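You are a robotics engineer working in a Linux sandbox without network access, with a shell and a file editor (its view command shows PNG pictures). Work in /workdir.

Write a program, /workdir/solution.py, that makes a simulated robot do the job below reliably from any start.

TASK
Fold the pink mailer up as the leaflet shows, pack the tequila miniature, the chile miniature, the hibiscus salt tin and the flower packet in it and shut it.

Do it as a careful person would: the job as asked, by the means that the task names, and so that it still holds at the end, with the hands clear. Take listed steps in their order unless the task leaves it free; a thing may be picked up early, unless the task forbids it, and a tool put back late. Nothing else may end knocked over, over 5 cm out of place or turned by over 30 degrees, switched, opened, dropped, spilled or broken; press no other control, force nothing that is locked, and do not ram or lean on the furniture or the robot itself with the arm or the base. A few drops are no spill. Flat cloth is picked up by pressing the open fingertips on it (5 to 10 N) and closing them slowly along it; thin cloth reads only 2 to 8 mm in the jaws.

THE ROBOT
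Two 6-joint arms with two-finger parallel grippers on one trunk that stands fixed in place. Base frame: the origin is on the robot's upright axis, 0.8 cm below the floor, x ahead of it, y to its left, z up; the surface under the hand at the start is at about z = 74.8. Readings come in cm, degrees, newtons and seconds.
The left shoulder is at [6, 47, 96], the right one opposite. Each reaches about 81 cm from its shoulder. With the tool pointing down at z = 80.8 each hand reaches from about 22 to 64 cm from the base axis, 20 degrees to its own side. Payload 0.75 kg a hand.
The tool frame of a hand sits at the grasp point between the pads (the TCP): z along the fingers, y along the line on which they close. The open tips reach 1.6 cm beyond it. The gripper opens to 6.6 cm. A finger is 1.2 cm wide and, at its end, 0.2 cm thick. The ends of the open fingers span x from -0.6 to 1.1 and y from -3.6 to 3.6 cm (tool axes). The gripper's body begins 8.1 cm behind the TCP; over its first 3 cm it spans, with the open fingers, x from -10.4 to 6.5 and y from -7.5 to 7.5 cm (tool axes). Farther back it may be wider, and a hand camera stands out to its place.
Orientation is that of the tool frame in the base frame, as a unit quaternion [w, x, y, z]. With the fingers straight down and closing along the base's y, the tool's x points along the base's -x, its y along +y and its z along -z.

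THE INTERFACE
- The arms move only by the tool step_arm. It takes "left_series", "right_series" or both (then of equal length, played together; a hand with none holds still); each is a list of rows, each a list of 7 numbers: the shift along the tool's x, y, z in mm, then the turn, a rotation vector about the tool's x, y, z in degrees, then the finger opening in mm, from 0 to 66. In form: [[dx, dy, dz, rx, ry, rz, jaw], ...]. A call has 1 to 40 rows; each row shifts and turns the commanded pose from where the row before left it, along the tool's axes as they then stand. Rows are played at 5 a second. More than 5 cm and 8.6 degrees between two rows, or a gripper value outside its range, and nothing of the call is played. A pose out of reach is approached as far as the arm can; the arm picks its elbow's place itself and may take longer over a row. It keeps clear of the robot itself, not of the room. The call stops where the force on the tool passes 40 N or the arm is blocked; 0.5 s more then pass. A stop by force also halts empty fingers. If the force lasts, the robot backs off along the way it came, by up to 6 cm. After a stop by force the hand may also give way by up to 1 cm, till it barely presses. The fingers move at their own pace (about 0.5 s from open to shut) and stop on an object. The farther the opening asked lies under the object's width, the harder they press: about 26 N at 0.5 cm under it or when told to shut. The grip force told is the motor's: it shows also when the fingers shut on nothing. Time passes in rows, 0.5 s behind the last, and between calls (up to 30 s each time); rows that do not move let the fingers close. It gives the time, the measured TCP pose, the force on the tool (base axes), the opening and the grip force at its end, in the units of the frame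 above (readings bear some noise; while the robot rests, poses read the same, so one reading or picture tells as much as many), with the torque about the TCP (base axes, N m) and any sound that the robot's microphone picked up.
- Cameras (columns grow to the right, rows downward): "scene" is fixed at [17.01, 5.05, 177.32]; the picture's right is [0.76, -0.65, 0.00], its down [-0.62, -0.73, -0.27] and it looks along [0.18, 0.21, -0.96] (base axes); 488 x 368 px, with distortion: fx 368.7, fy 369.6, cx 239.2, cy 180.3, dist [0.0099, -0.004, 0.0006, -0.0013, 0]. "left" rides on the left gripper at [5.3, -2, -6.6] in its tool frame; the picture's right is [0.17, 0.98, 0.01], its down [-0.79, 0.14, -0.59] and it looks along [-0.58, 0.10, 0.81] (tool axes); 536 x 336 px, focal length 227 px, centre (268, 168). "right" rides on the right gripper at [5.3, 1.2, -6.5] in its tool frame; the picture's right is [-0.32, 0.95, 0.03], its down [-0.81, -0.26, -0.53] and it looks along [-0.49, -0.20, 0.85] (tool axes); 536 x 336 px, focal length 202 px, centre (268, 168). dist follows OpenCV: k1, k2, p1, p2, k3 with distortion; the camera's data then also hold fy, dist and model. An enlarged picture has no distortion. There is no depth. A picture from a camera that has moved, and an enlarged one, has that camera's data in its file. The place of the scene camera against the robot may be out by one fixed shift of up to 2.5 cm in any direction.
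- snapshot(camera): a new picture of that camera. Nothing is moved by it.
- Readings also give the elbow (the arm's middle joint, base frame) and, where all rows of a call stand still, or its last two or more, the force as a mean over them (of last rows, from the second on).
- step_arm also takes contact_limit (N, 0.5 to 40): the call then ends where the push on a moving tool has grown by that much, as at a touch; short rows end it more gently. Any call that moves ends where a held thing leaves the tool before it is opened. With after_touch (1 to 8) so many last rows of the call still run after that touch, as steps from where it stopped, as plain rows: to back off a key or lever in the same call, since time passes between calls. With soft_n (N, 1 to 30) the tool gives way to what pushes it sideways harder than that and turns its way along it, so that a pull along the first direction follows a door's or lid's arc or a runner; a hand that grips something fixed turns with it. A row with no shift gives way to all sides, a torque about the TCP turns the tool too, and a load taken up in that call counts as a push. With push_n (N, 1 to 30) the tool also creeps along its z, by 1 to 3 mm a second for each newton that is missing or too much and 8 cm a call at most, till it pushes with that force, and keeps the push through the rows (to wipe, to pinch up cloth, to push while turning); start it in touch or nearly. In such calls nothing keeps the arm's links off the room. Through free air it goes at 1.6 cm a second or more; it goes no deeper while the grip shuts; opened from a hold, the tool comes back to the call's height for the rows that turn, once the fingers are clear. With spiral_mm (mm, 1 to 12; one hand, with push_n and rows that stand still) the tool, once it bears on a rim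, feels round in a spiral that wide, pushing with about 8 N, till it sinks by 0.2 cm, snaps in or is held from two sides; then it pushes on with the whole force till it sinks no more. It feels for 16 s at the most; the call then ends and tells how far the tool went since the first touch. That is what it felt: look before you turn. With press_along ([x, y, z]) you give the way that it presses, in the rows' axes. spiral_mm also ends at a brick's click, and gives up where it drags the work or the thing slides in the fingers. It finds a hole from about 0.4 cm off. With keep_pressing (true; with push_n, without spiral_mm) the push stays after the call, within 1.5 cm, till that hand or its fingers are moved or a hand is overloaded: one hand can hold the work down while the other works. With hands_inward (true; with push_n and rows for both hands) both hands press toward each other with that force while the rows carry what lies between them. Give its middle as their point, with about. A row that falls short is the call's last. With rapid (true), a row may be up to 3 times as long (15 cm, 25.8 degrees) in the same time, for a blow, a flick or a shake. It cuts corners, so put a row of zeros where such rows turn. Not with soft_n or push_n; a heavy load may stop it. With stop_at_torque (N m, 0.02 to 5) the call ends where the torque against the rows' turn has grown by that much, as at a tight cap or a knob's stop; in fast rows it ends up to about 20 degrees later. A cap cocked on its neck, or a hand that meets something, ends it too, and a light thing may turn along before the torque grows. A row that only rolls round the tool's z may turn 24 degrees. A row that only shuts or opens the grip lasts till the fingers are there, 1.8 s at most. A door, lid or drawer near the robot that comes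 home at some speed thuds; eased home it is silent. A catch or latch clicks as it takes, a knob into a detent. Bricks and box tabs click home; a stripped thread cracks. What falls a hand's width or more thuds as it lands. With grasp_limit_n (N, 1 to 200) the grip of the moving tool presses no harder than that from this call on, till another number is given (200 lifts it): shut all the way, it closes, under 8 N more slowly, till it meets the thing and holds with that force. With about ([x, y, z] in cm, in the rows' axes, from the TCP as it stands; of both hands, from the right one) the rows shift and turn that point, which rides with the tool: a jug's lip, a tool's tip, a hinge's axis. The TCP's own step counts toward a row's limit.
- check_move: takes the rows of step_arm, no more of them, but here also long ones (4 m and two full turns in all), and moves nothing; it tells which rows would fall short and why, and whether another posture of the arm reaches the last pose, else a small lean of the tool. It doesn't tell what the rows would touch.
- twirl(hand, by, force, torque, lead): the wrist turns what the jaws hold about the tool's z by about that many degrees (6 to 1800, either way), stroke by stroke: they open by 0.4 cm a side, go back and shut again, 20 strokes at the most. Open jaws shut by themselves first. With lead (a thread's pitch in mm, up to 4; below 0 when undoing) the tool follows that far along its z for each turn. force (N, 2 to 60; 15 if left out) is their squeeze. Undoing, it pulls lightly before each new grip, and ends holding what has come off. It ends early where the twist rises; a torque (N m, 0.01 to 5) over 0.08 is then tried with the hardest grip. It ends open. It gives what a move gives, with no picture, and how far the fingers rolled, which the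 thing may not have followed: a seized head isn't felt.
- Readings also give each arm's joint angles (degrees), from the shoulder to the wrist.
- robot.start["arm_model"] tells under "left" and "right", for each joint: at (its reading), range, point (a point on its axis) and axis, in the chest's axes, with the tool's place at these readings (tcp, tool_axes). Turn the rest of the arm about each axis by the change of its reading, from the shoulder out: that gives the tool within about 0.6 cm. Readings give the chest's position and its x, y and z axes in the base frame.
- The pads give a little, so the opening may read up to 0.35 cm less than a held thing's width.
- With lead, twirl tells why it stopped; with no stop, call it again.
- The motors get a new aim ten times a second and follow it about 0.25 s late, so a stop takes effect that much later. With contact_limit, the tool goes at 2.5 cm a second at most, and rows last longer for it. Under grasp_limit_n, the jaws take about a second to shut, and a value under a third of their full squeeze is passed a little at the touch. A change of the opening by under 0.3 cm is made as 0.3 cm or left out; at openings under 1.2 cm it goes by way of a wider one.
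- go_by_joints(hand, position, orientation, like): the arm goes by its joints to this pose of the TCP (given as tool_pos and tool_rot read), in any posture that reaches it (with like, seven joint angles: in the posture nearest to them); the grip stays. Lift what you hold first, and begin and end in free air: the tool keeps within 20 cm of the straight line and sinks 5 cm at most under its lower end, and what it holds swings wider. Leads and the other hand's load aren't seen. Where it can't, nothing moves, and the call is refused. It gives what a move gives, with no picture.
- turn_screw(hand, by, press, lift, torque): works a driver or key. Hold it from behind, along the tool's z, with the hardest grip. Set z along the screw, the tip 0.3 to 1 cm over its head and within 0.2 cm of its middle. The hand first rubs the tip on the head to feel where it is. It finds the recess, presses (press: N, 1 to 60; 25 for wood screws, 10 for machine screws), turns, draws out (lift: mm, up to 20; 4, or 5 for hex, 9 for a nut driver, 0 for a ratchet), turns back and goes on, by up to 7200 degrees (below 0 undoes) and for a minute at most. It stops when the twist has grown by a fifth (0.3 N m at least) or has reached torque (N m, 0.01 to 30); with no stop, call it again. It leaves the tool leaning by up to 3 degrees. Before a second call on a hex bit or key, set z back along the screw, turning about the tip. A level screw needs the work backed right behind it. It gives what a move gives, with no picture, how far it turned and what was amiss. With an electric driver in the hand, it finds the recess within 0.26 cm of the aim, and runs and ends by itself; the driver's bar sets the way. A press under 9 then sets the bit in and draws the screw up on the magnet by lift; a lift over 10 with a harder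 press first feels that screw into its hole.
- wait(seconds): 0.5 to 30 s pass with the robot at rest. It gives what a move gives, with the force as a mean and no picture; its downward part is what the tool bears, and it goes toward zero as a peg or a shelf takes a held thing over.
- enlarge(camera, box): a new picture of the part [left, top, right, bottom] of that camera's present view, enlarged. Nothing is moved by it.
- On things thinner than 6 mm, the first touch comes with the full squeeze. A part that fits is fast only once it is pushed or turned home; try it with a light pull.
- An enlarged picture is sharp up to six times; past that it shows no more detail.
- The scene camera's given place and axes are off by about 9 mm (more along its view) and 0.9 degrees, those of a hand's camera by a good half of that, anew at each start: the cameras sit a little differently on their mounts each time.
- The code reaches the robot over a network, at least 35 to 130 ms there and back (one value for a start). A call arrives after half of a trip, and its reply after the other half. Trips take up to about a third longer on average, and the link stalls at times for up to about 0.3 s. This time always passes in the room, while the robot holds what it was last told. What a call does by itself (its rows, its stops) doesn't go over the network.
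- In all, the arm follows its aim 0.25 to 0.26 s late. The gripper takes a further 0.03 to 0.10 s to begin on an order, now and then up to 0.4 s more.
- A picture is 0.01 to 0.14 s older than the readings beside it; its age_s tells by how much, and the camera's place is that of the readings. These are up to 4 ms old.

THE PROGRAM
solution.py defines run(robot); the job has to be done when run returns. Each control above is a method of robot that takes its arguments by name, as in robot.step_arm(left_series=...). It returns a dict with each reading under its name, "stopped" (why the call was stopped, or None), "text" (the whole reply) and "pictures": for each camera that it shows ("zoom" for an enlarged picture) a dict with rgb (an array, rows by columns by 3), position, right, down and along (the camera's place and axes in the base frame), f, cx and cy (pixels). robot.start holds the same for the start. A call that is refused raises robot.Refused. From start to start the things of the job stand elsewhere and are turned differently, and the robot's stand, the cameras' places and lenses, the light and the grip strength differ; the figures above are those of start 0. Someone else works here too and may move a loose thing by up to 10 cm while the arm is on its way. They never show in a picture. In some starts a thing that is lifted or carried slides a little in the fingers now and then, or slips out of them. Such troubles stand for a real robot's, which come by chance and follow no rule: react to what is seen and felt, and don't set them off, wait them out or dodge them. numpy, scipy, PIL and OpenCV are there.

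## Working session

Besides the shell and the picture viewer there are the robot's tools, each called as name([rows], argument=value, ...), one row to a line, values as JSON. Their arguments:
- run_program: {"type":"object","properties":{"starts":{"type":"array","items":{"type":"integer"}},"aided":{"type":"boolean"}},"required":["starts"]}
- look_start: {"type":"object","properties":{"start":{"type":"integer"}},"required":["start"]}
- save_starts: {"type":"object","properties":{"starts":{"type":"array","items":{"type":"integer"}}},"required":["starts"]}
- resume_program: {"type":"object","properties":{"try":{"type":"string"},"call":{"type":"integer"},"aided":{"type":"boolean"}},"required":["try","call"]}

Start 0 reads:
clock: 0.0
left_tool_pos: [36.55, 37.39, 101.55]
left_tool_rot: [-0.009, 0.002, 1.0, 0.003]
left_contact_force: [-0.3, -0.1, 1.0]
left_torque: [0.0, 0.09, 0.0]
left_opening: 6.59
left_grasp_force: 0.0
left_joint angles: [17.5, -6.0, 0.0, 105.4, -0.1, 81.7, 17.3]
left_elbow: [8.7, 46.19, 126.5]
right_tool_pos: [35.0, -0.5, 95.03]
right_tool_rot: [-0.007, -0.004, 1.0, -0.01]
right_contact_force: [0.2, 0.2, 0.1]
right_torque: [0.03, -0.03, -0.02]
right_opening: 6.59
right_grasp_force: 0.1
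right_joint angles: [58.0, 44.8, 0.0, 41.5, 0.1, 95.2, 57.4]
right_elbow: [19.4, -25.5, 113.11]
chest position: [-0.01, -0.0, 95.99]
chest axes: [[1.0, -0.0004, 0.0], [0.0004, 1.0, 0.0], [0.0, 0.0, 1.0]]
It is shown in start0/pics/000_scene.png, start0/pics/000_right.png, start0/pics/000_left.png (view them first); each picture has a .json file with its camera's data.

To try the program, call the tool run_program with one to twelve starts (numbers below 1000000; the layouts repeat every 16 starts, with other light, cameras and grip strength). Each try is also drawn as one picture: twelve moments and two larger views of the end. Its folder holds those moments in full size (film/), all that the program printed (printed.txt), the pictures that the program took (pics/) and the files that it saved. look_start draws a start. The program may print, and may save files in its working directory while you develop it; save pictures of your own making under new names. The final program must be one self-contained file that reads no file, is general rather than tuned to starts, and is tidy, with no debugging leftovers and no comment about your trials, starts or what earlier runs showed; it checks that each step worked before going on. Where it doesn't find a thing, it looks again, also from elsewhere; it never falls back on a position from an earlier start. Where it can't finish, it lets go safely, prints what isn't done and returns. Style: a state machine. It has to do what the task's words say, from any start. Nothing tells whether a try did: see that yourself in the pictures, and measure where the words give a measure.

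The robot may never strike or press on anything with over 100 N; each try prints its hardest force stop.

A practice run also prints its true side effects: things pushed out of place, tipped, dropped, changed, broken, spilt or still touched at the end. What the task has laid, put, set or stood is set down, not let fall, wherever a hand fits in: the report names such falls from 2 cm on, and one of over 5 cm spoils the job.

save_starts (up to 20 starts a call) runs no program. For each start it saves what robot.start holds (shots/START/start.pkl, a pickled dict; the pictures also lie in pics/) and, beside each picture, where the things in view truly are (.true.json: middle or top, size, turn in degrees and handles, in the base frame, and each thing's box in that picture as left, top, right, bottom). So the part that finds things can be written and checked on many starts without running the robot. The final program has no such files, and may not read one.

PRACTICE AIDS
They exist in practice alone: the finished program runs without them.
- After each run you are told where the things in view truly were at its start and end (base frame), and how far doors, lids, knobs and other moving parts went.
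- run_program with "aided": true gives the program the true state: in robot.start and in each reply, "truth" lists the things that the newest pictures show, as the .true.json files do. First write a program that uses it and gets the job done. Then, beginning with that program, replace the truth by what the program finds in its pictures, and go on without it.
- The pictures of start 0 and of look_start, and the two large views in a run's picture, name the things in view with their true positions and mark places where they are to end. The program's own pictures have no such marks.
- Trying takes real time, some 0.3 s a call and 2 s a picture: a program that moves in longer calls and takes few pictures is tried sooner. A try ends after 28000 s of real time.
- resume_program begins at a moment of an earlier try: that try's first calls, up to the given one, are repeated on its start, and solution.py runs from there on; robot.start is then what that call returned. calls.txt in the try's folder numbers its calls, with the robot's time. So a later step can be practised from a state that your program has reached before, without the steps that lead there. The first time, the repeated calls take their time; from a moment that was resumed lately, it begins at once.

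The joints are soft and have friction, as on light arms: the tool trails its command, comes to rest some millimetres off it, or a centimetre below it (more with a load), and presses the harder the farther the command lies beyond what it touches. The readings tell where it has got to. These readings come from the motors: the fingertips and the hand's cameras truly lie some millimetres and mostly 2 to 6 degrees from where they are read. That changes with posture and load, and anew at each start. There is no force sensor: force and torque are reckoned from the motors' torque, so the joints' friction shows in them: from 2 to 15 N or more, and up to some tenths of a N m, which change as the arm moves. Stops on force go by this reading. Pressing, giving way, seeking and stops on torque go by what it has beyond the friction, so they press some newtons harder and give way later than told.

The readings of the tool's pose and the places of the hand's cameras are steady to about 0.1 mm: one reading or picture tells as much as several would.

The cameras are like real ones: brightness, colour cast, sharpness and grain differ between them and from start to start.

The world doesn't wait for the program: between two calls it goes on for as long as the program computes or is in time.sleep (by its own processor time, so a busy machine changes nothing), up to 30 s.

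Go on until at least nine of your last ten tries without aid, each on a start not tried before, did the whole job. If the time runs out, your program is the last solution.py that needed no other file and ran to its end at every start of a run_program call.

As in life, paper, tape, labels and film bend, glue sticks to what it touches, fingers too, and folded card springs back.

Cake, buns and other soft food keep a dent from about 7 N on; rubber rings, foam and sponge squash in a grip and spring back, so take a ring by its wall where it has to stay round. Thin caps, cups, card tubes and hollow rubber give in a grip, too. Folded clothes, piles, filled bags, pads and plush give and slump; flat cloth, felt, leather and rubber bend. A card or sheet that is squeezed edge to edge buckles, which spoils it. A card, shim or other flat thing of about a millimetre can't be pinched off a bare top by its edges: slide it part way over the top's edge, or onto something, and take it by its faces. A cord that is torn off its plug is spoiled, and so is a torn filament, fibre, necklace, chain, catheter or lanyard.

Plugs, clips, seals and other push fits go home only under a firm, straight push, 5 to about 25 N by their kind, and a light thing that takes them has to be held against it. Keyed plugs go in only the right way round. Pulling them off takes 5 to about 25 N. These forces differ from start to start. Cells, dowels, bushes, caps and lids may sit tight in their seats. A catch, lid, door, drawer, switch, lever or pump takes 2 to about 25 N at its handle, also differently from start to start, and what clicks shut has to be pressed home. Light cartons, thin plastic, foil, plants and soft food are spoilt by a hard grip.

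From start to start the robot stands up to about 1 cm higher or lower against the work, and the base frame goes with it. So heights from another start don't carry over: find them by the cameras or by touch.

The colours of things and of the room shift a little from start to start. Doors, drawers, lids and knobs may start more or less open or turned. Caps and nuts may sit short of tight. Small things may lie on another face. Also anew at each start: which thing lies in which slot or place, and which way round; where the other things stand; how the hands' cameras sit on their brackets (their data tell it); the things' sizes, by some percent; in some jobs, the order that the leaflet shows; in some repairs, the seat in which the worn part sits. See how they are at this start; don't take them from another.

```bash
cd /workdir; ls -laR . | head -50; cat start0/pics/*.json; nproc; free -g; python3 -c "import cv2, scipy, numpy; print(cv2.__version__, scipy.__version__, numpy.__version__)"
```

```text
.:
total 16
drwxr-xr-x  4 agent agent 4096 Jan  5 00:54 .
drwxr-xr-x 22 root  root  4096 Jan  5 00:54 ..
drwxr-xr-x  2 agent agent 4096 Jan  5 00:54 pics
drwxr-xr-x  3 agent agent 4096 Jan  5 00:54 start0

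./pics:
total 8
drwxr-xr-x 2 agent agent 4096 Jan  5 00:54 .
drwxr-xr-x 4 agent agent 4096 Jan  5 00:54 ..

./start0:
total 12
drwxr-xr-x 3 agent agent 4096 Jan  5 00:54 .
drwxr-xr-x 4 agent agent 4096 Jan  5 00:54 ..
drwxr-xr-x 2 agent agent 4096 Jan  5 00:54 pics

./start0/pics:
total 700
drwxr-xr-x 2 agent agent   4096 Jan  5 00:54 .
drwxr-xr-x 3 agent agent   4096 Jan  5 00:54 ..
-rw-r--r-- 1 agent agent    196 Jan  1  1970 000_left.json
-rw-r--r-- 1 agent agent 211516 Jan  1  1970 000_left.png
-rw-r--r-- 1 agent agent    196 Jan  1  1970 000_right.json
-rw-r--r-- 1 agent agent 210116 Jan  1  1970 000_right.png
-rw-r--r-- 1 agent agent    273 Jan  1  1970 000_scene.json
-rw-r--r-- 1 agent agent 266923 Jan  1  1970 000_scene.png
{"position": [31.41, 35.38, 108.32], "right": [-0.1715, 0.9852, 0.0025], "down": [0.8041, 0.1385, 0.5781], "along": [0.5691, 0.1011, -0.8161], "f": 227.2, "cx": 268.0, "cy": 168.0, "age_s": 0.041}{"position": [29.77, 0.72, 101.64], "right": [0.3102, 0.9489, -0.0585], "down": [0.8187, -0.2353, 0.5237], "along": [0.4832, -0.2104, -0.8499], "f": 202.3, "cx": 268.0, "cy": 168.0, "age_s": 0.04}{"position": [17.01, 5.05, 177.32], "right": [0.7615, -0.6481, 0.0], "down": [-0.6236, -0.7328, -0.2723], "along": [0.1765, 0.2074, -0.9622], "f": 368.7, "cx": 239.2, "cy": 180.3, "fy": 369.6, "dist": [0.0099, -0.004, 0.0006, -0.0013, 0], "model": "radial", "age_s": 0.038}2
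               total        used        free      shared  buff/cache   available
Mem:               3           0           3           0           0           3
Swap:              0           0           0
4.12.0 1.16.1 2.3.5
```

View /workdir/start0/pics/000_scene.png

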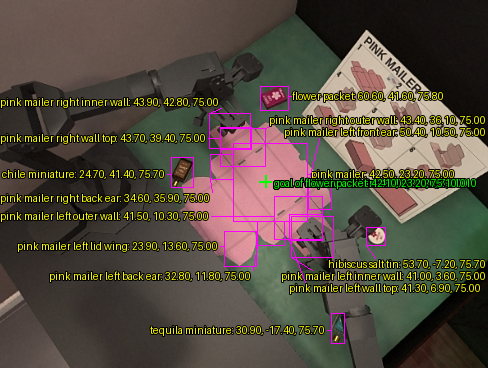

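View /workdir/start0/pics/000_right.png

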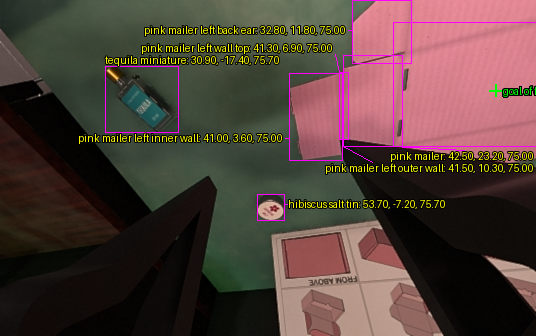

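View /workdir/start0/pics/000_left.png

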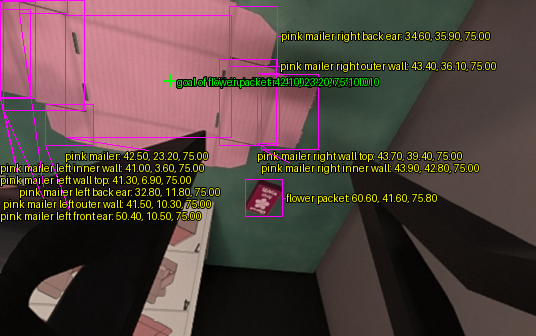

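save_starts(starts=[0,1,2,3,4,5,6,7,8,9,10,11,12,13,14,15])

```text
shots/0: start.pkl, pics/000_scene.true.json, pics/000_right.true.json, pics/000_left.true.json
shots/1: start.pkl, pics/000_scene.true.json, pics/000_right.true.json, pics/000_left.true.json
shots/2: start.pkl, pics/000_scene.true.json, pics/000_right.true.json, pics/000_left.true.json
shots/3: start.pkl, pics/000_scene.true.json, pics/000_right.true.json, pics/000_left.true.json
shots/4: start.pkl, pics/000_scene.true.json, pics/000_right.true.json, pics/000_left.true.json
shots/5: start.pkl, pics/000_scene.true.json, pics/000_right.true.json, pics/000_left.true.json
shots/6: start.pkl, pics/000_scene.true.json, pics/000_right.true.json, pics/000_left.true.json
shots/7: start.pkl, pics/000_scene.true.json, pics/000_right.true.json, pics/000_left.true.json
shots/8: start.pkl, pics/000_scene.true.json, pics/000_right.true.json, pics/000_left.true.json
shots/9: start.pkl, pics/000_scene.true.json, pics/000_right.true.json, pics/000_left.true.json
shots/10: start.pkl, pics/000_scene.true.json, pics/000_right.true.json, pics/000_left.true.json
shots/11: start.pkl, pics/000_scene.true.json, pics/000_right.true.json, pics/000_left.true.json
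shots/12: start.pkl, pics/000_scene.true.json, pics/000_right.true.json, pics/000_left.true.json
shots/13: start.pkl, pics/000_scene.true.json, pics/000_right.true.json, pics/000_left.true.json
shots/14: start.pkl, pics/000_scene.true.json, pics/000_right.true.json, pics/000_left.true.json
shots/15: start.pkl, pics/000_scene.true.json, pics/000_right.true.json, pics/000_left.true.json
```

```bash
cd /workdir; ls -la shots/0 shots/0/pics; cat shots/0/pics/000_scene.true.json; echo; python3 -c "
import pickle
s=pickle.load(open('shots/0/start.pkl','rb'))
for k,v in s.items():
    if k=='pictures':
        for c,p in v.items(): print(c,{a:(b.shape if a=='rgb' else b) for a,b in p.items()})
    else: print(k,v)
"
```

```text
shots/0:
total 1600
drwxr-xr-x  3 agent agent    4096 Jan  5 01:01 .
drwxr-xr-x 18 agent agent    4096 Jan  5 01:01 ..
drwxr-xr-x  2 agent agent    4096 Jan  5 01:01 pics
-rw-r--r--  1 agent agent 1624094 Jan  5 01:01 start.pkl

shots/0/pics:
total 684
drwxr-xr-x 2 agent agent   4096 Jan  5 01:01 .
drwxr-xr-x 3 agent agent   4096 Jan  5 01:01 ..
-rw-r--r-- 1 agent agent    196 Jan  1  1970 000_left.json
-rw-r--r-- 1 agent agent 201450 Jan  1  1970 000_left.png
-rw-r--r-- 1 agent agent   3109 Jan  1  1970 000_left.true.json
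-rw-r--r-- 1 agent agent    196 Jan  1  1970 000_right.json
-rw-r--r-- 1 agent agent 207059 Jan  1  1970 000_right.png
-rw-r--r-- 1 agent agent   3017 Jan  1  1970 000_right.true.json
-rw-r--r-- 1 agent agent    273 Jan  1  1970 000_scene.json
-rw-r--r-- 1 agent agent 252013 Jan  1  1970 000_scene.png
-rw-r--r-- 1 agent agent   3256 Jan  1  1970 000_scene.true.json
{"time_s": 0.0, "things": [{"name": "pink mailer", "centre": [42.5, 23.2, 75.0], "size": [19.6, 11.8, 0.3], "yaw": 86.0, "tilt": 0, "foot_top_z": [74.8, 75.1], "box": [233, 143, 307, 221]}, {"name": "tequila miniature", "centre": [30.9, -17.4, 75.7], "size": [4.1, 8.5, 1.7], "yaw": 110.0, "tilt": 0, "foot_top_z": [74.8, 76.6], "box": [331, 313, 344, 343]}, {"name": "pink mailer inside", "top": [42.1, 23.2, 75.1], "size": [15.2, 9.1], "yaw": 86.0}, {"name": "chile miniature", "centre": [24.7, 41.4, 75.7], "size": [4.1, 8.5, 1.7], "yaw": 115.0, "tilt": 0, "foot_top_z": [74.8, 76.6], "box": [171, 157, 193, 187]}, {"name": "hibiscus salt tin", "centre": [53.7, -7.2, 75.7], "size": [4.8, 4.8, 1.8], "yaw": 24.0, "tilt": 0, "foot_top_z": [74.8, 76.7], "box": [366, 227, 385, 245]}, {"name": "flower packet", "centre": [60.6, 41.6, 75.8], "size": [4.7, 6.8, 1.9], "yaw": -106.0, "tilt": 0, "foot_top_z": [74.8, 76.7], "box": [260, 86, 288, 110]}, {"name": "pink mailer left inner wall", "centre": [41.0, 3.6, 75.0], "handles": [[40.9, 1.4, 75.0]], "moves": "turns", "axis": [-1.0, 0.07, 0.0], "pivot": [41.3, 6.6, 75.0], "now": 0.0, "shut_open": [90.0, 0.0], "box": [291, 216, 333, 257]}, {"name": "pink mailer left wall top", "centre": [41.3, 6.9, 75.0], "moves": "turns", "axis": [-1.0, 0.07, 0.0], "pivot": [41.3, 7.3, 75.0], "now": 0.0, "shut_open": [90.0, 0.0], "box": [289, 214, 322, 240]}, {"name": "pink mailer left back ear",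 "centre": [32.8, 11.8, 75.0], "handles": [[33.0, 9.7, 75.0]], "moves": "turns", "axis": [-1.0, 0.07, 0.0], "pivot": [32.8, 14.4, 75.0], "now": 0.0, "shut_open": [90.0, 0.0], "box": [257, 221, 284, 245]}, {"name": "pink mailer left outer wall", "centre": [41.5, 10.3, 75.0], "moves": "turns", "axis": [-1.0, 0.07, 0.0], "pivot": [41.8, 13.4, 75.0], "now": -0.0, "shut_open": [90.0, 0.0], "box": [274, 196, 322, 239]}, {"name": "pink mailer left lid wing", "centre": [23.9, 13.6, 75.0], "handles": [[22.5, 11.5, 75.0]], "moves": "turns", "axis": [-1.0, 0.07, 0.0], "pivot": [24.3, 15.8, 75.0], "now": 0.0, "shut_open": [90.0, 0.0], "box": [224, 231, 256, 266]}, {"name": "pink mailer right back ear", "centre": [34.6, 35.9, 75.0], "handles": [[35.1, 38.0, 75.0]], "moves": "turns", "axis": [1.0, -0.07, 0.0], "pivot": [34.2, 33.3, 75.0], "now": 0.0, "shut_open": [90.0, 0.0], "box": [210, 154, 233, 179]}, {"name": "pink mailer left front ear", "centre": [50.4, 10.5, 75.0], "handles": [[49.8, 8.4, 75.0]], "moves": "turns", "axis": [-1.0, 0.07, 0.0], "pivot": [50.8, 13.1, 75.0], "now": -0.0, "shut_open": [90.0, 0.0], "box": [308, 183, 331, 209]}, {"name": "pink mailer right outer wall", "centre": [43.4, 36.1, 75.0], "moves": "turns", "axis": [1.0, -0.07, 0.0], "pivot": [43.2, 33.0, 75.0], "now": -0.0, "shut_open": [90.0, 0.0], "box": [220, 128, 265, 166]}, {"name": "pink mailer right wall top", "centre": [43.7, 39.4, 75.0], "moves": "turns", "axis": [1.0, -0.07, 0.0], "pivot": [43.6, 39.1, 75.0], "now": 0.0, "shut_open": [90.0, 0.0], "box": [220, 127, 251, 149]}, {"name": "pink mailer right inner wall", "centre": [43.9, 42.8, 75.0], "handles": [[44.1, 45.0, 75.0]], "moves": "turns", "axis": [1.0, -0.07, 0.0], "pivot": [43.7, 39.8, 75.0], "now": 0.0, "shut_open": [90.0, 0.0], "box": [209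, 113, 250, 148]}]}
stopped None
text clock: 0.0
left_tool_pos: [36.55, 37.39, 101.55]
left_tool_rot: [-0.009, 0.002, 1.0, 0.003]
left_contact_force: [-0.3, -0.1, 1.0]
left_torque: [0.0, 0.09, 0.0]
left_opening: 6.59
left_grasp_force: 0.0
left_joint angles: [17.5, -6.0, 0.0, 105.4, -0.1, 81.7, 17.3]
left_elbow: [8.7, 46.19, 126.5]
right_tool_pos: [35.0, -0.5, 95.03]
right_tool_rot: [-0.007, -0.004, 1.0, -0.01]
right_contact_force: [0.2, 0.2, 0.1]
right_torque: [0.03, -0.03, -0.02]
right_opening: 6.59
right_grasp_force: 0.1
right_joint angles: [58.0, 44.8, 0.0, 41.5, 0.1, 95.2, 57.4]
right_elbow: [19.4, -25.5, 113.11]
chest position: [-0.01, -0.0, 95.99]
chest axes: [[1.0, -0.0004, 0.0], [0.0004, 1.0, 0.0], [0.0, 0.0, 1.0]]
clock 0.0
left_tool_pos [36.55, 37.39, 101.55]
left_tool_rot [-0.009, 0.002, 1.0, 0.003]
left_contact_force [-0.3, -0.1, 1.0]
left_torque [0.0, 0.09, 0.0]
left_opening 6.59
left_grasp_force 0.0
left_joint angles [17.5, -6.0, 0.0, 105.4, -0.1, 81.7, 17.3]
left_elbow [8.7, 46.19, 126.5]
right_tool_pos [35.0, -0.5, 95.03]
right_tool_rot [-0.007, -0.004, 1.0, -0.01]
right_contact_force [0.2, 0.2, 0.1]
right_torque [0.03, -0.03, -0.02]
right_opening 6.59
right_grasp_force 0.1
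right_joint angles [58.0, 44.8, 0.0, 41.5, 0.1, 95.2, 57.4]
right_elbow [19.4, -25.5, 113.11]
chest position [-0.01, -0.0, 95.99]
chest axes [[1.0, -0.0004, 0.0], [0.0004, 1.0, 0.0], [0.0, 0.0, 1.0]]
scene {'position': array([ 17.01,   5.05, 177.32]), 'right': array([ 0.7615, -0.6481,  0.    ]), 'down': array([-0.6236, -0.7328, -0.2723]), 'along': array([ 0.1765,  0.2074, -0.9622]), 'f': 368.7, 'cx': 239.2, 'cy': 180.3, 'fy': 369.6, 'dist': array([ 0.0099, -0.004 ,  0.0006, -0.0013,  0.    ]), 'model': 'radial', 'age_s': 0.038, 'rgb': (368, 488, 3)}
right {'position': array([ 29.77,   0.72, 101.64]), 'right': array([ 0.3102,  0.9489, -0.0585]), 'down': array([ 0.8187, -0.2353,  0.5237]), 'along': array([ 0.4832, -0.2104, -0.8499]), 'f': 202.3, 'cx': 268.0, 'cy': 168.0, 'age_s': 0.04, 'rgb': (336, 536, 3)}
left {'position': array([ 31.41,  35.38, 108.32]), 'right': array([-0.1715,  0.9852,  0.0025]), 'down': array([0.8041, 0.1385, 0.5781]), 'along': array([ 0.5691,  0.1011, -0.8161]), 'f': 227.2, 'cx': 268.0, 'cy': 168.0, 'age_s': 0.041, 'rgb': (336, 536, 3)}
arm_model {'left': {'at': [17.52, -5.96, 0.0, 105.44, -0.07, 81.67, 17.34], 'range': [[-175.0, 175.0], [-104.0, 70.0], [0.0, 0.0], [2.0, 178.0], [-175.0, 175.0], [-105.0, 126.0], [-175.0, 175.0]], 'point': [[6.0, 47.0, -4.81], [6.0, 47.0, 0.0], [6.0, 47.0, 0.0], [8.68, 46.16, 30.46], [27.49, 40.22, 27.16], [36.89, 37.25, 25.52], [36.7, 37.32, 15.05]], 'axis': [[0.0, 0.0, -1.0], [0.3011, 0.9536, 0.0], [0.0, 0.0, 0.0], [0.3011, 0.9536, 0.0], [-0.9406, 0.297, 0.1646], [0.3013, 0.9535, 0.0013], [0.0186, -0.0072, 0.9998]], 'slides': [False, False, False, False, False, False, False], 'tcp': [36.53, 37.39, 5.55], 'tool_axes': [[-0.9998, 0.0025, 0.0178], [0.0026, 1.0, 0.0072], [-0.0178, 0.0072, -0.9998]]}, 'right': {'at': [58.03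, 44.82, 0.0, 41.5, 0.08, 95.16, 57.42], 'range': [[-175.0, 175.0], [-104.0, 70.0], [0.0, 0.0], [2.0, 178.0], [-175.0, 175.0], [-105.0, 126.0], [-175.0, 175.0]], 'point': [[6.0, -47.0, -4.8], [6.0, -47.0, 0.0], [6.0, -47.0, 0.0], [19.43, -25.48, 17.08], [30.0, -8.55, 18.36], [35.28, -0.08, 19.01], [35.13, -0.3, 8.53]], 'axis': [[0.0, 0.0, 1.0], [-0.8483, 0.5295, 0.0], [0.0, 0.0, 0.0], [-0.8483, 0.5295, 0.0], [0.5284, 0.8466, 0.0641], [-0.8484, 0.5294, 0.0014], [-0.015, -0.0213, -0.9997]], 'slides': [False, False, False, False, False, False, False], 'tcp': [34.99, -0.5, -0.96], 'tool_axes': [[-0.9998, -0.0099, 0.0144], [-0.0102, 0.9997, -0.0211], [-0.0142, -0.0213, -0.9997]]}}
```

```bash
cd /workdir; mkdir -p v; python3 -c "
import pickle,cv2,numpy as np,json
ims=[]
for i in range(16):
    s=pickle.load(open(f'shots/{i}/start.pkl','rb'))
    p=s['pictures']['scene']
    print(i,p['rgb'].shape,p['position'],p['along'],p['f'],s['left_tool_pos'],s['right_tool_pos'],s['chest position'], s['pictures']['left']['f'],s['pictures']['right']['f'], s['pictures']['left']['rgb'].shape)
    ims.append(cv2.resize(p['rgb'][...,::-1],(488,368)))
    T={}
    for c in ['scene','left','right']:
        for t in json.load(open(f'shots/{i}/pics/000_{c}.true.json'))['things']: T[t['name']]=t
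    for n in T:
        if 'size' in T[n]: print('    ',n,T[n].get('centre',T[n].get('top')),T[n]['size'],T[n]['yaw'],T[n].get('tilt'),T[n].get('foot_top_z'))
cv2.imwrite('v/all.png',np.vstack([np.hstack(ims[r*4:r*4+4]) for r in range(4)]))
"
```

```text
0 (368, 488, 3) [ 17.01   5.05 177.32] [ 0.1765  0.2074 -0.9622] 368.7 [36.55, 37.39, 101.55] [35.0, -0.5, 95.03] [-0.01, -0.0, 95.99] 227.2 202.3 (336, 536, 3)
     pink mailer [42.5, 23.2, 75.0] [19.6, 11.8, 0.3] 86.0 0 [74.8, 75.1]
     tequila miniature [30.9, -17.4, 75.7] [4.1, 8.5, 1.7] 110.0 0 [74.8, 76.6]
     pink mailer inside [42.1, 23.2, 75.1] [15.2, 9.1] 86.0 None None
     chile miniature [24.7, 41.4, 75.7] [4.1, 8.5, 1.7] 115.0 0 [74.8, 76.6]
     hibiscus salt tin [53.7, -7.2, 75.7] [4.8, 4.8, 1.8] 24.0 0 [74.8, 76.7]
     flower packet [60.6, 41.6, 75.8] [4.7, 6.8, 1.9] -106.0 0 [74.8, 76.7]
1 (368, 488, 3) [ 10.53  24.66 170.99] [ 0.291  -0.0489 -0.9555] 410.6 [32.39, 42.21, 107.83] [35.01, 0.83, 95.06] [0.02, 0.0, 96.02] 206.4 249.6 (336, 536, 3)
     pink mailer [30.9, 24.3, 75.1] [19.6, 11.8, 0.3] -102.0 0 [75.0, 75.3]
     tequila miniature [36.8, -13.8, 75.8] [4.3, 8.9, 1.7] 98.0 0 [75.0, 76.7]
     pink mailer inside [31.3, 24.2, 75.3] [15.2, 9.1] -102.0 None None
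     chile miniature [43.0, -0.8, 75.8] [4.3, 8.9, 1.7] -175.0 0 [75.0, 76.7]
     hibiscus salt tin [32.1, 51.8, 75.8] [5.1, 5.1, 1.8] 100.0 0 [75.0, 76.7]
     flower packet [39.8, 55.1, 75.9] [4.3, 6.3, 1.8] 7.0 0 [75.0, 76.7]
2 (368, 488, 3) [ 16.16 -62.81 106.3 ] [ 0.2478  0.9385 -0.2406] 517.8 [36.87, 38.4, 97.88] [34.76, -4.52, 100.44] [-0.01, 0.01, 96.0] 196.6 226.2 (336, 536, 3)
     pink mailer [33.3, 10.9, 75.0] [19.6, 11.8, 0.3] -62.0 0 [74.8, 75.1]
     tequila miniature [39.2, 41.6, 75.7] [3.8, 7.9, 1.8] 13.0 0 [74.8, 76.6]
     pink mailer inside [33.7, 11.1, 75.1] [15.2, 9.1] -62.0 None None
     chile miniature [47.6, -13.5, 75.7] [3.8, 7.9, 1.8] 60.0 0 [74.8, 76.6]
     hibiscus salt tin [55.8, 39.6, 75.8] [4.5, 4.5, 1.8] -11.0 0 [74.8, 76.7]
     flower packet [30.3, -12.3, 75.8] [4.6, 6.7, 1.9] -153.0 0 [74.8, 76.7]
3 (368, 488, 3) [-21.46 -42.56 109.92] [ 0.7396  0.6194 -0.2633] 505.3 [41.02, 41.92, 99.99] [28.73, -1.33, 106.46] [-0.0, 0.0, 96.01] 219.0 196.8 (336, 536, 3)
     pink mailer [50.9, 17.7, 73.8] [19.6, 11.8, 0.3] 103.0 0 [73.6, 73.9]
     tequila miniature [49.1, -16.7, 74.5] [4.2, 8.7, 1.7] -115.0 0 [73.6, 75.3]
     pink mailer inside [50.5, 17.6, 73.9] [15.2, 9.1] 103.0 None None
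     chile miniature [52.7, 48.9, 74.5] [4.2, 8.7, 1.7] 49.0 0 [73.6, 75.3]
     hibiscus salt tin [28.5, 49.0, 74.6] [5.0, 5.0, 1.9] 166.0 0 [73.6, 75.5]
     flower packet [29.7, -12.2, 74.5] [4.2, 6.1, 1.7] -89.0 0 [73.6, 75.4]
4 (368, 488, 3) [ 21.   -67.56 115.28] [ 0.0456  0.9207 -0.3876] 440.3 [39.59, 42.42, 98.06] [28.38, 3.39, 94.5] [-0.0, 0.01, 95.98] 244.1 233.9 (336, 536, 3)
     pink mailer [28.6, 21.3, 74.5] [19.6, 11.8, 0.3] -84.0 0 [74.4, 74.7]
     tequila miniature [31.5, 53.6, 75.2] [3.8, 7.8, 1.7] 127.0 0 [74.4, 76.1]
     pink mailer inside [29.0, 21.3, 74.7] [15.2, 9.1] -84.0 None None
     chile miniature [24.5, -16.0, 75.2] [3.8, 7.8, 1.7] 130.0 0 [74.4, 76.1]
     hibiscus salt tin [48.5, -0.5, 75.3] [4.9, 4.9, 1.7] -90.0 0 [74.4, 76.1]
     flower packet [45.0, 46.7, 75.3] [4.3, 6.2, 1.8] -113.0 0 [74.4, 76.2]
5 (368, 488, 3) [-23.87 -42.95 112.88] [ 0.7326  0.6203 -0.2802] 512.7 [37.65, 31.32, 102.33] [28.76, 0.73, 103.2] [0.03, 0.0, 96.01] 225.9 206.9 (336, 536, 3)
     pink mailer [35.3, 15.9, 74.5] [19.6, 11.8, 0.3] -137.0 0 [74.3, 74.6]
     tequila miniature [23.3, -16.3, 75.3] [3.9, 8.2, 1.9] -89.0 0 [74.3, 76.3]
     pink mailer inside [35.6, 15.7, 74.6] [15.2, 9.1] -137.0 None None
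     chile miniature [29.8, 41.2, 75.3] [3.9, 8.2, 1.9] -125.0 0 [74.3, 76.3]
     hibiscus salt tin [46.4, 44.7, 75.2] [5.0, 5.0, 1.7] -153.0 0 [74.3, 76.0]
     flower packet [48.7, -14.7, 75.3] [4.3, 6.3, 1.9] -135.0 0 [74.3, 76.2]
6 (368, 488, 3) [ 18.61 -58.55 116.26] [ 0.2411  0.8836 -0.4013] 455.4 [36.61, 38.49, 105.38] [34.74, -5.09, 99.33] [0.01, -0.0, 96.01] 205.8 212.3 (336, 536, 3)
     pink mailer [33.6, 8.9, 74.7] [19.6, 11.8, 0.3] -71.0 0 [74.6, 74.9]
     tequila miniature [23.4, -11.4, 75.5] [3.8, 7.9, 1.9] 0.0 0 [74.6, 76.5]
     pink mailer inside [34.0, 9.0, 74.9] [15.2, 9.1] -71.0 None None
     chile miniature [33.5, 52.6, 75.5] [3.8, 7.9, 1.9] 29.0 0 [74.6, 76.5]
     hibiscus salt tin [56.0, 29.7, 75.4] [4.8, 4.8, 1.7] 24.0 0 [74.6, 76.3]
     flower packet [50.0, -9.4, 75.5] [4.4, 6.4, 1.8] -162.0 0 [74.6, 76.4]
7 (368, 488, 3) [ 15.7  -61.31 117.57] [ 0.3143  0.8612 -0.3995] 496.0 [28.91, 38.64, 104.36] [28.15, 4.58, 94.24] [0.01, 0.0, 96.02] 219.5 211.3 (336, 536, 3)
     pink mailer [33.5, 22.6, 74.2] [19.6, 11.8, 0.3] 26.0 0 [74.0, 74.3]
     tequila miniature [28.2, -13.4, 74.9] [3.9, 8.2, 1.7] 95.0 0 [74.0, 75.8]
     pink mailer inside [33.3, 22.9, 74.3] [15.2, 9.1] 26.0 None None
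     chile miniature [54.7, -4.3, 74.9] [3.9, 8.2, 1.7] -71.0 0 [74.0, 75.8]
     hibiscus salt tin [42.5, 49.0, 75.0] [4.9, 4.9, 1.9] 180.0 0 [74.0, 76.0]
     flower packet [57.8, 48.2, 74.9] [4.3, 6.3, 1.7] 40.0 0 [74.0, 75.8]
8 (368, 488, 3) [-22.82 -43.27 113.8 ] [ 0.7205  0.6215 -0.3077] 486.7 [39.08, 42.6, 99.87] [28.64, 0.79, 100.13] [0.01, 0.01, 95.97] 235.4 217.7 (336, 536, 3)
     pink mailer [36.3, 20.8, 74.6] [19.6, 11.8, 0.3] -95.0 0 [74.4, 74.7]
     tequila miniature [40.8, 56.2, 75.4] [4.0, 8.4, 1.9] -6.0 0 [74.4, 76.3]
     pink mailer inside [36.7, 20.8, 74.7] [15.2, 9.1] -95.0 None None
     chile miniature [40.5, -20.8, 75.4] [4.0, 8.4, 1.9] 90.0 0 [74.4, 76.3]
     hibiscus salt tin [39.1, 45.4, 75.3] [4.5, 4.5, 1.8] 4.0 0 [74.4, 76.2]
     flower packet [24.4, -10.6, 75.3] [4.6, 6.7, 1.8] 65.0 0 [74.4, 76.2]
9 (368, 488, 3) [  7.31  17.11 171.82] [ 0.3005 -0.0585 -0.952 ] 490.6 [34.59, 37.21, 104.18] [28.31, 3.92, 97.66] [-0.02, 0.0, 96.01] 249.4 214.9 (336, 536, 3)
     pink mailer [31.8, 16.8, 74.4] [19.6, 11.8, 0.3] -39.0 0 [74.2, 74.5]
     tequila miniature [22.1, 50.1, 75.2] [3.9, 8.1, 1.9] 34.0 0 [74.2, 76.1]
     pink mailer inside [32.1, 17.1, 74.5] [15.2, 9.1] -39.0 None None
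     chile miniature [27.6, -9.7, 75.2] [3.9, 8.1, 1.9] -47.0 0 [74.2, 76.1]
     hibiscus salt tin [40.2, 48.9, 75.1] [4.7, 4.7, 1.7] 177.0 0 [74.2, 75.9]
     flower packet [42.7, -13.9, 75.2] [4.6, 6.6, 1.9] -4.0 0 [74.2, 76.1]
10 (368, 488, 3) [ 18.22  22.78 180.67] [ 0.1981  0.0231 -0.9799] 382.4 [39.11, 33.82, 103.27] [28.35, -5.12, 102.3] [0.0, 0.01, 96.0] 230.7 228.4 (336, 536, 3)
     pink mailer [30.3, 8.0, 74.7] [19.6, 11.8, 0.3] -76.0 0 [74.5, 74.8]
     tequila miniature [53.4, 36.9, 75.3] [4.2, 8.7, 1.7] 51.0 0 [74.5, 76.2]
     pink mailer inside [30.7, 8.1, 74.8] [15.2, 9.1] -76.0 None None
     chile miniature [51.8, -7.4, 75.3] [4.2, 8.7, 1.7] -161.0 0 [74.5, 76.2]
     hibiscus salt tin [52.5, -20.4, 75.4] [4.6, 4.6, 1.9] 7.0 0 [74.5, 76.4]
     flower packet [41.9, 55.5, 75.4] [4.1, 6.0, 1.7] -126.0 0 [74.5, 76.2]
11 (368, 488, 3) [ 18.74  35.69 166.15] [ 0.2074 -0.1913 -0.9594] 447.1 [31.62, 49.11, 108.11] [28.17, 4.75, 94.66] [0.01, 0.0, 96.0] 234.0 226.1 (336, 536, 3)
     pink mailer [30.4, 18.6, 74.7] [19.6, 11.8, 0.3] -87.0 0 [74.6, 74.9]
     tequila miniature [25.1, -8.3, 75.5] [3.7, 7.7, 1.9] -39.0 0 [74.6, 76.5]
     pink mailer inside [30.8, 18.6, 74.9] [15.2, 9.1] -87.0 None None
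     chile miniature [52.3, 38.9, 75.5] [3.7, 7.7, 1.9] -131.0 0 [74.6, 76.5]
     hibiscus salt tin [29.4, 48.6, 75.4] [4.8, 4.8, 1.7] 3.0 0 [74.6, 76.3]
     flower packet [42.2, -1.4, 75.5] [4.6, 6.6, 1.9] -102.0 0 [74.6, 76.4]
12 (368, 488, 3) [  7.34 -12.53 203.11] [ 0.2145  0.2721 -0.9381] 517.8 [37.65, 43.77, 98.0] [28.2, 4.31, 93.79] [-0.0, 0.02, 96.01] 221.7 230.7 (336, 536, 3)
     pink mailer [29.5, 22.6, 73.9] [19.6, 11.8, 0.3] -102.0 0 [73.8, 74.1]
     tequila miniature [43.6, -15.3, 74.7] [3.9, 8.1, 1.8] -51.0 0 [73.8, 75.6]
     pink mailer inside [29.9, 22.5, 74.1] [15.2, 9.1] -102.0 None None
     chile miniature [34.0, -3.0, 74.7] [3.9, 8.1, 1.8] -6.0 0 [73.8, 75.6]
     hibiscus salt tin [52.9, 36.3, 74.7] [5.0, 5.0, 1.8] -37.0 0 [73.8, 75.6]
     flower packet [40.4, 50.2, 74.7] [4.5, 6.6, 1.9] 56.0 0 [73.8, 75.7]
13 (368, 488, 3) [-17.47 -40.11 119.01] [ 0.6902  0.5956 -0.411 ] 495.7 [39.87, 37.63, 96.63] [35.02, -0.98, 96.19] [0.0, 0.01, 95.99] 221.3 208.7 (336, 536, 3)
     pink mailer [48.4, 13.2, 73.4] [19.6, 11.8, 0.3] 38.0 0 [73.2, 73.5]
     tequila miniature [31.2, -11.7, 74.1] [3.8, 7.9, 1.8] 154.0 0 [73.2, 75.1]
     pink mailer inside [48.1, 13.5, 73.5] [15.2, 9.1] 38.0 None None
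     chile miniature [51.3, 44.8, 74.1] [3.8, 7.9, 1.8] -52.0 0 [73.2, 75.1]
     hibiscus salt tin [51.3, -16.3, 74.1] [4.6, 4.6, 1.9] -93.0 0 [73.2, 75.1]
     flower packet [36.2, 45.8, 74.1] [4.4, 6.3, 1.7] 24.0 0 [73.2, 74.9]
14 (368, 488, 3) [ 15.92 -64.24 114.43] [ 0.2571  0.8753 -0.4095] 507.6 [34.71, 47.34, 101.18] [28.54, 0.29, 94.17] [0.01, -0.01, 96.0] 234.7 240.3 (336, 536, 3)
     pink mailer [34.9, 19.8, 74.2] [19.6, 11.8, 0.3] -85.0 0 [74.0, 74.3]
     tequila miniature [38.5, -9.8, 74.9] [3.9, 8.1, 1.7] -103.0 0 [74.0, 75.7]
     pink mailer inside [35.3, 19.8, 74.3] [15.2, 9.1] -85.0 None None
     chile miniature [27.8, -14.3, 74.9] [3.9, 8.1, 1.7] 0.0 0 [74.0, 75.7]
     hibiscus salt tin [51.9, 41.4, 75.0] [5.0, 5.0, 1.8] 97.0 0 [74.0, 75.9]
     flower packet [33.3, 49.5, 75.0] [4.7, 6.8, 1.9] 95.0 0 [74.0, 76.0]
15 (368, 488, 3) [ 17.03   0.66 173.96] [ 0.1218  0.1333 -0.9836] 302.2 [33.7, 38.0, 105.3] [28.33, 3.98, 96.82] [0.01, 0.01, 95.99] 239.5 207.8 (336, 536, 3)
     pink mailer [29.7, 21.7, 73.9] [19.6, 11.8, 0.3] -90.0 0 [73.7, 74.0]
     tequila miniature [26.6, 51.1, 74.7] [3.7, 7.7, 1.9] -84.0 0 [73.7, 75.6]
     pink mailer inside [30.1, 21.7, 74.0] [15.2, 9.1] -90.0 None None
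     chile miniature [33.6, -13.4, 74.7] [3.7, 7.7, 1.9] -150.0 0 [73.7, 75.6]
     hibiscus salt tin [50.9, 48.4, 74.6] [5.2, 5.2, 1.8] 25.0 0 [73.7, 75.5]
     flower packet [23.0, -11.1, 74.6] [4.2, 6.1, 1.8] -52.0 0 [73.7, 75.5]
```

View /workdir/v/all.png

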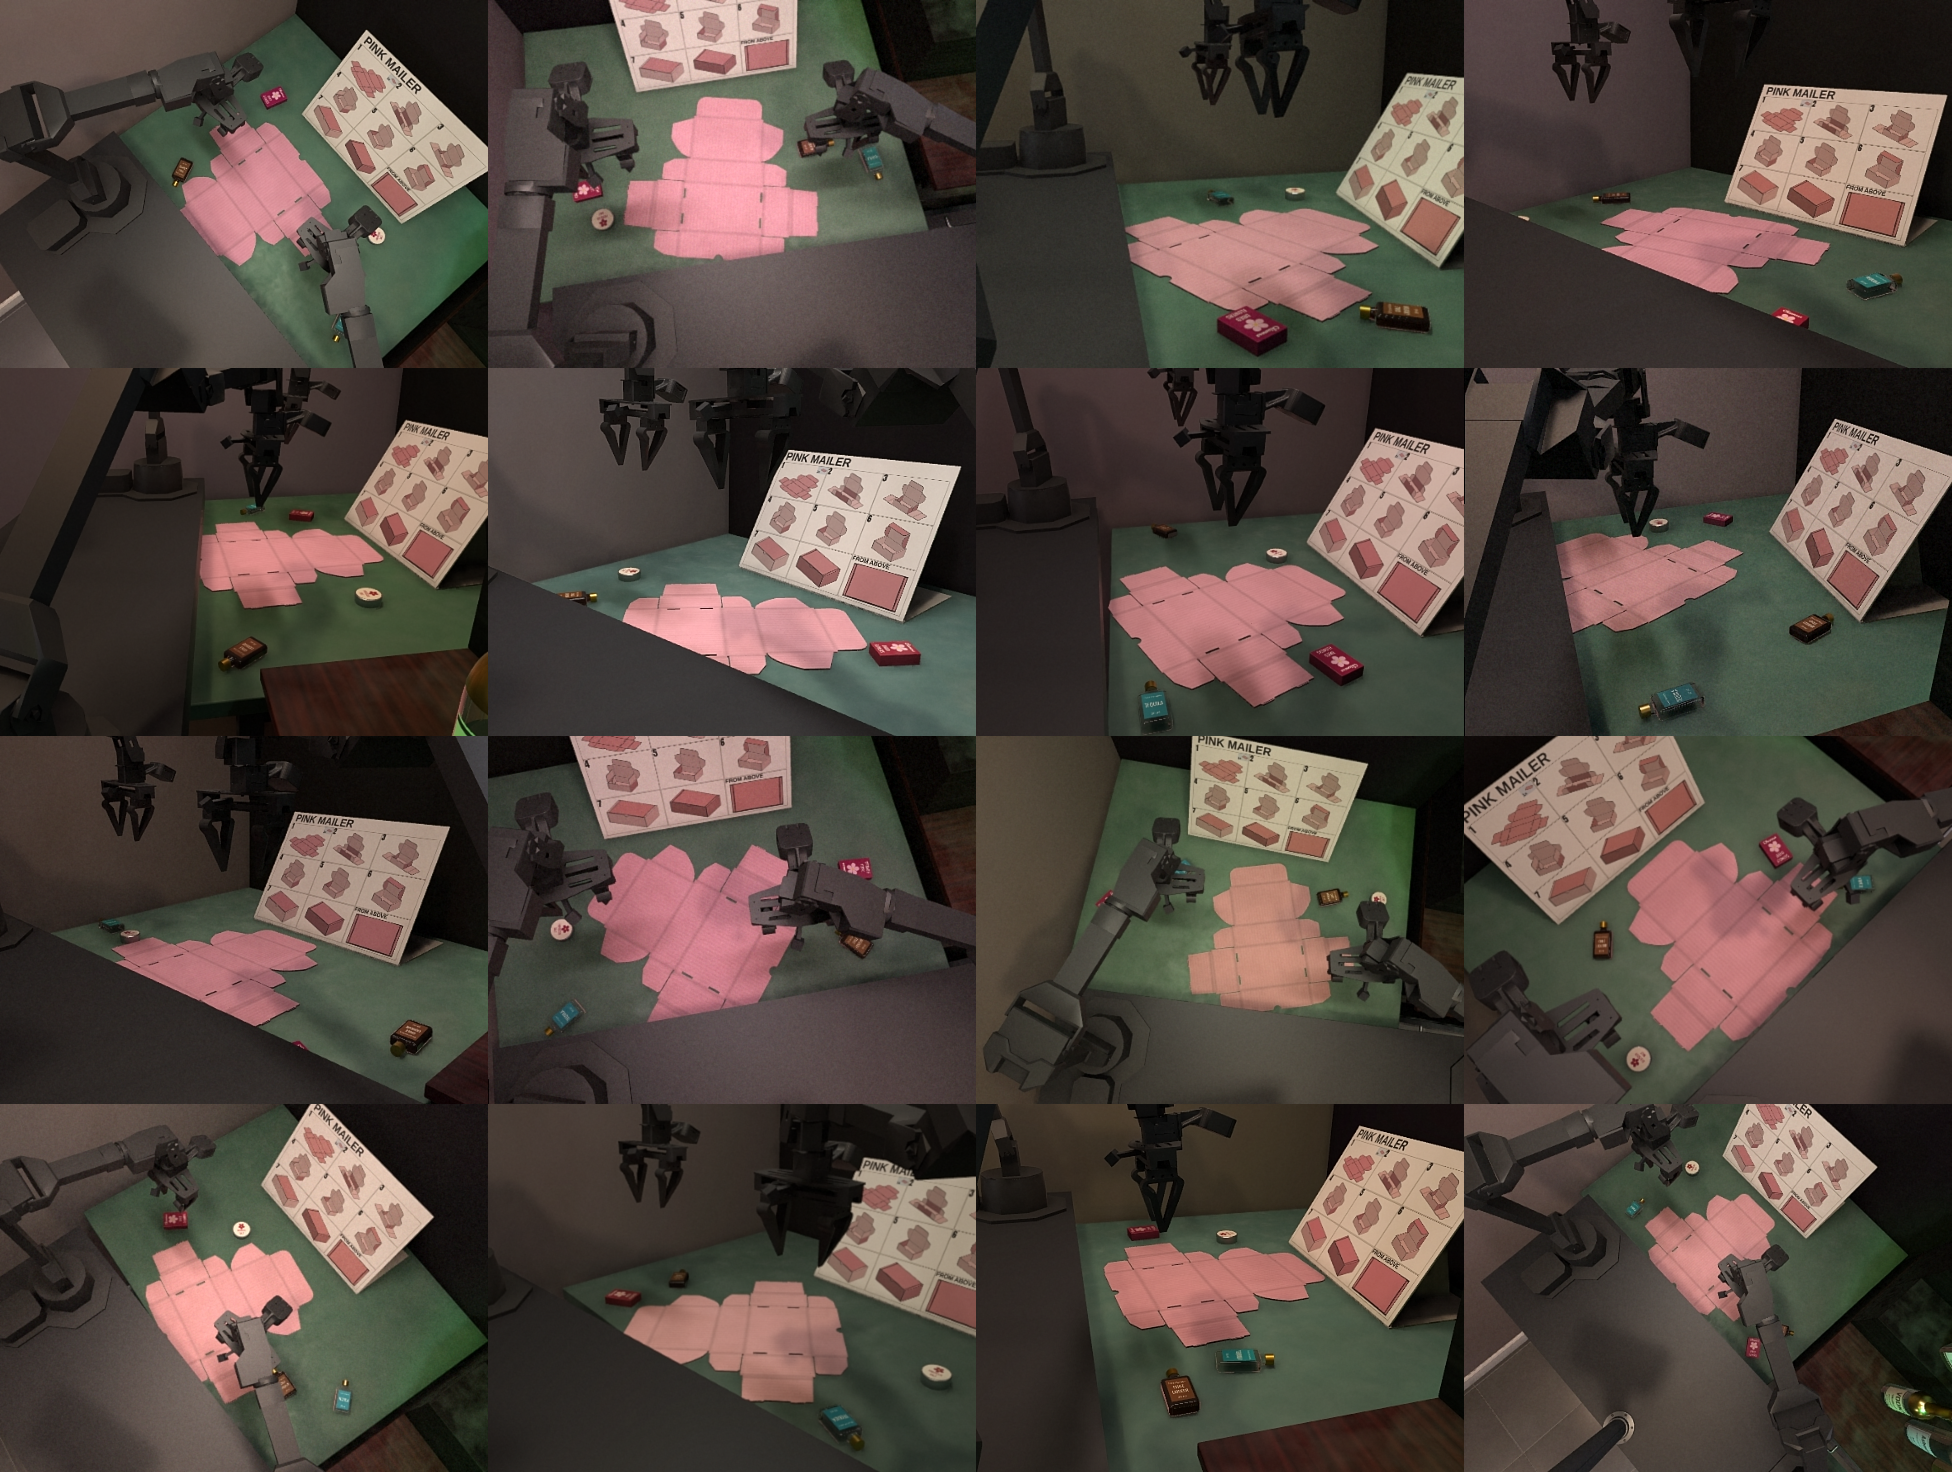

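```bash
cd /workdir; cat > solution.py <<'EOF'
import pickle
def run(robot):
    print([a for a in dir(robot) if not a.startswith('_')])
    print(robot.start.get('truth'))
    for box in ([250,80,488,250],[270,90,350,150],[330,90,410,150],[400,100,480,160],[262,125,342,185],[325,130,405,190],[395,140,475,200],[255,160,335,220],[318,165,398,225],[385,180,465,240],[60,0,200,110],[120,180,380,310]):
        r=robot.enlarge(camera='scene',box=box)
        print(r['text'], r['pictures']['zoom']['rgb'].shape)
EOF
```

```text
(no output)
```

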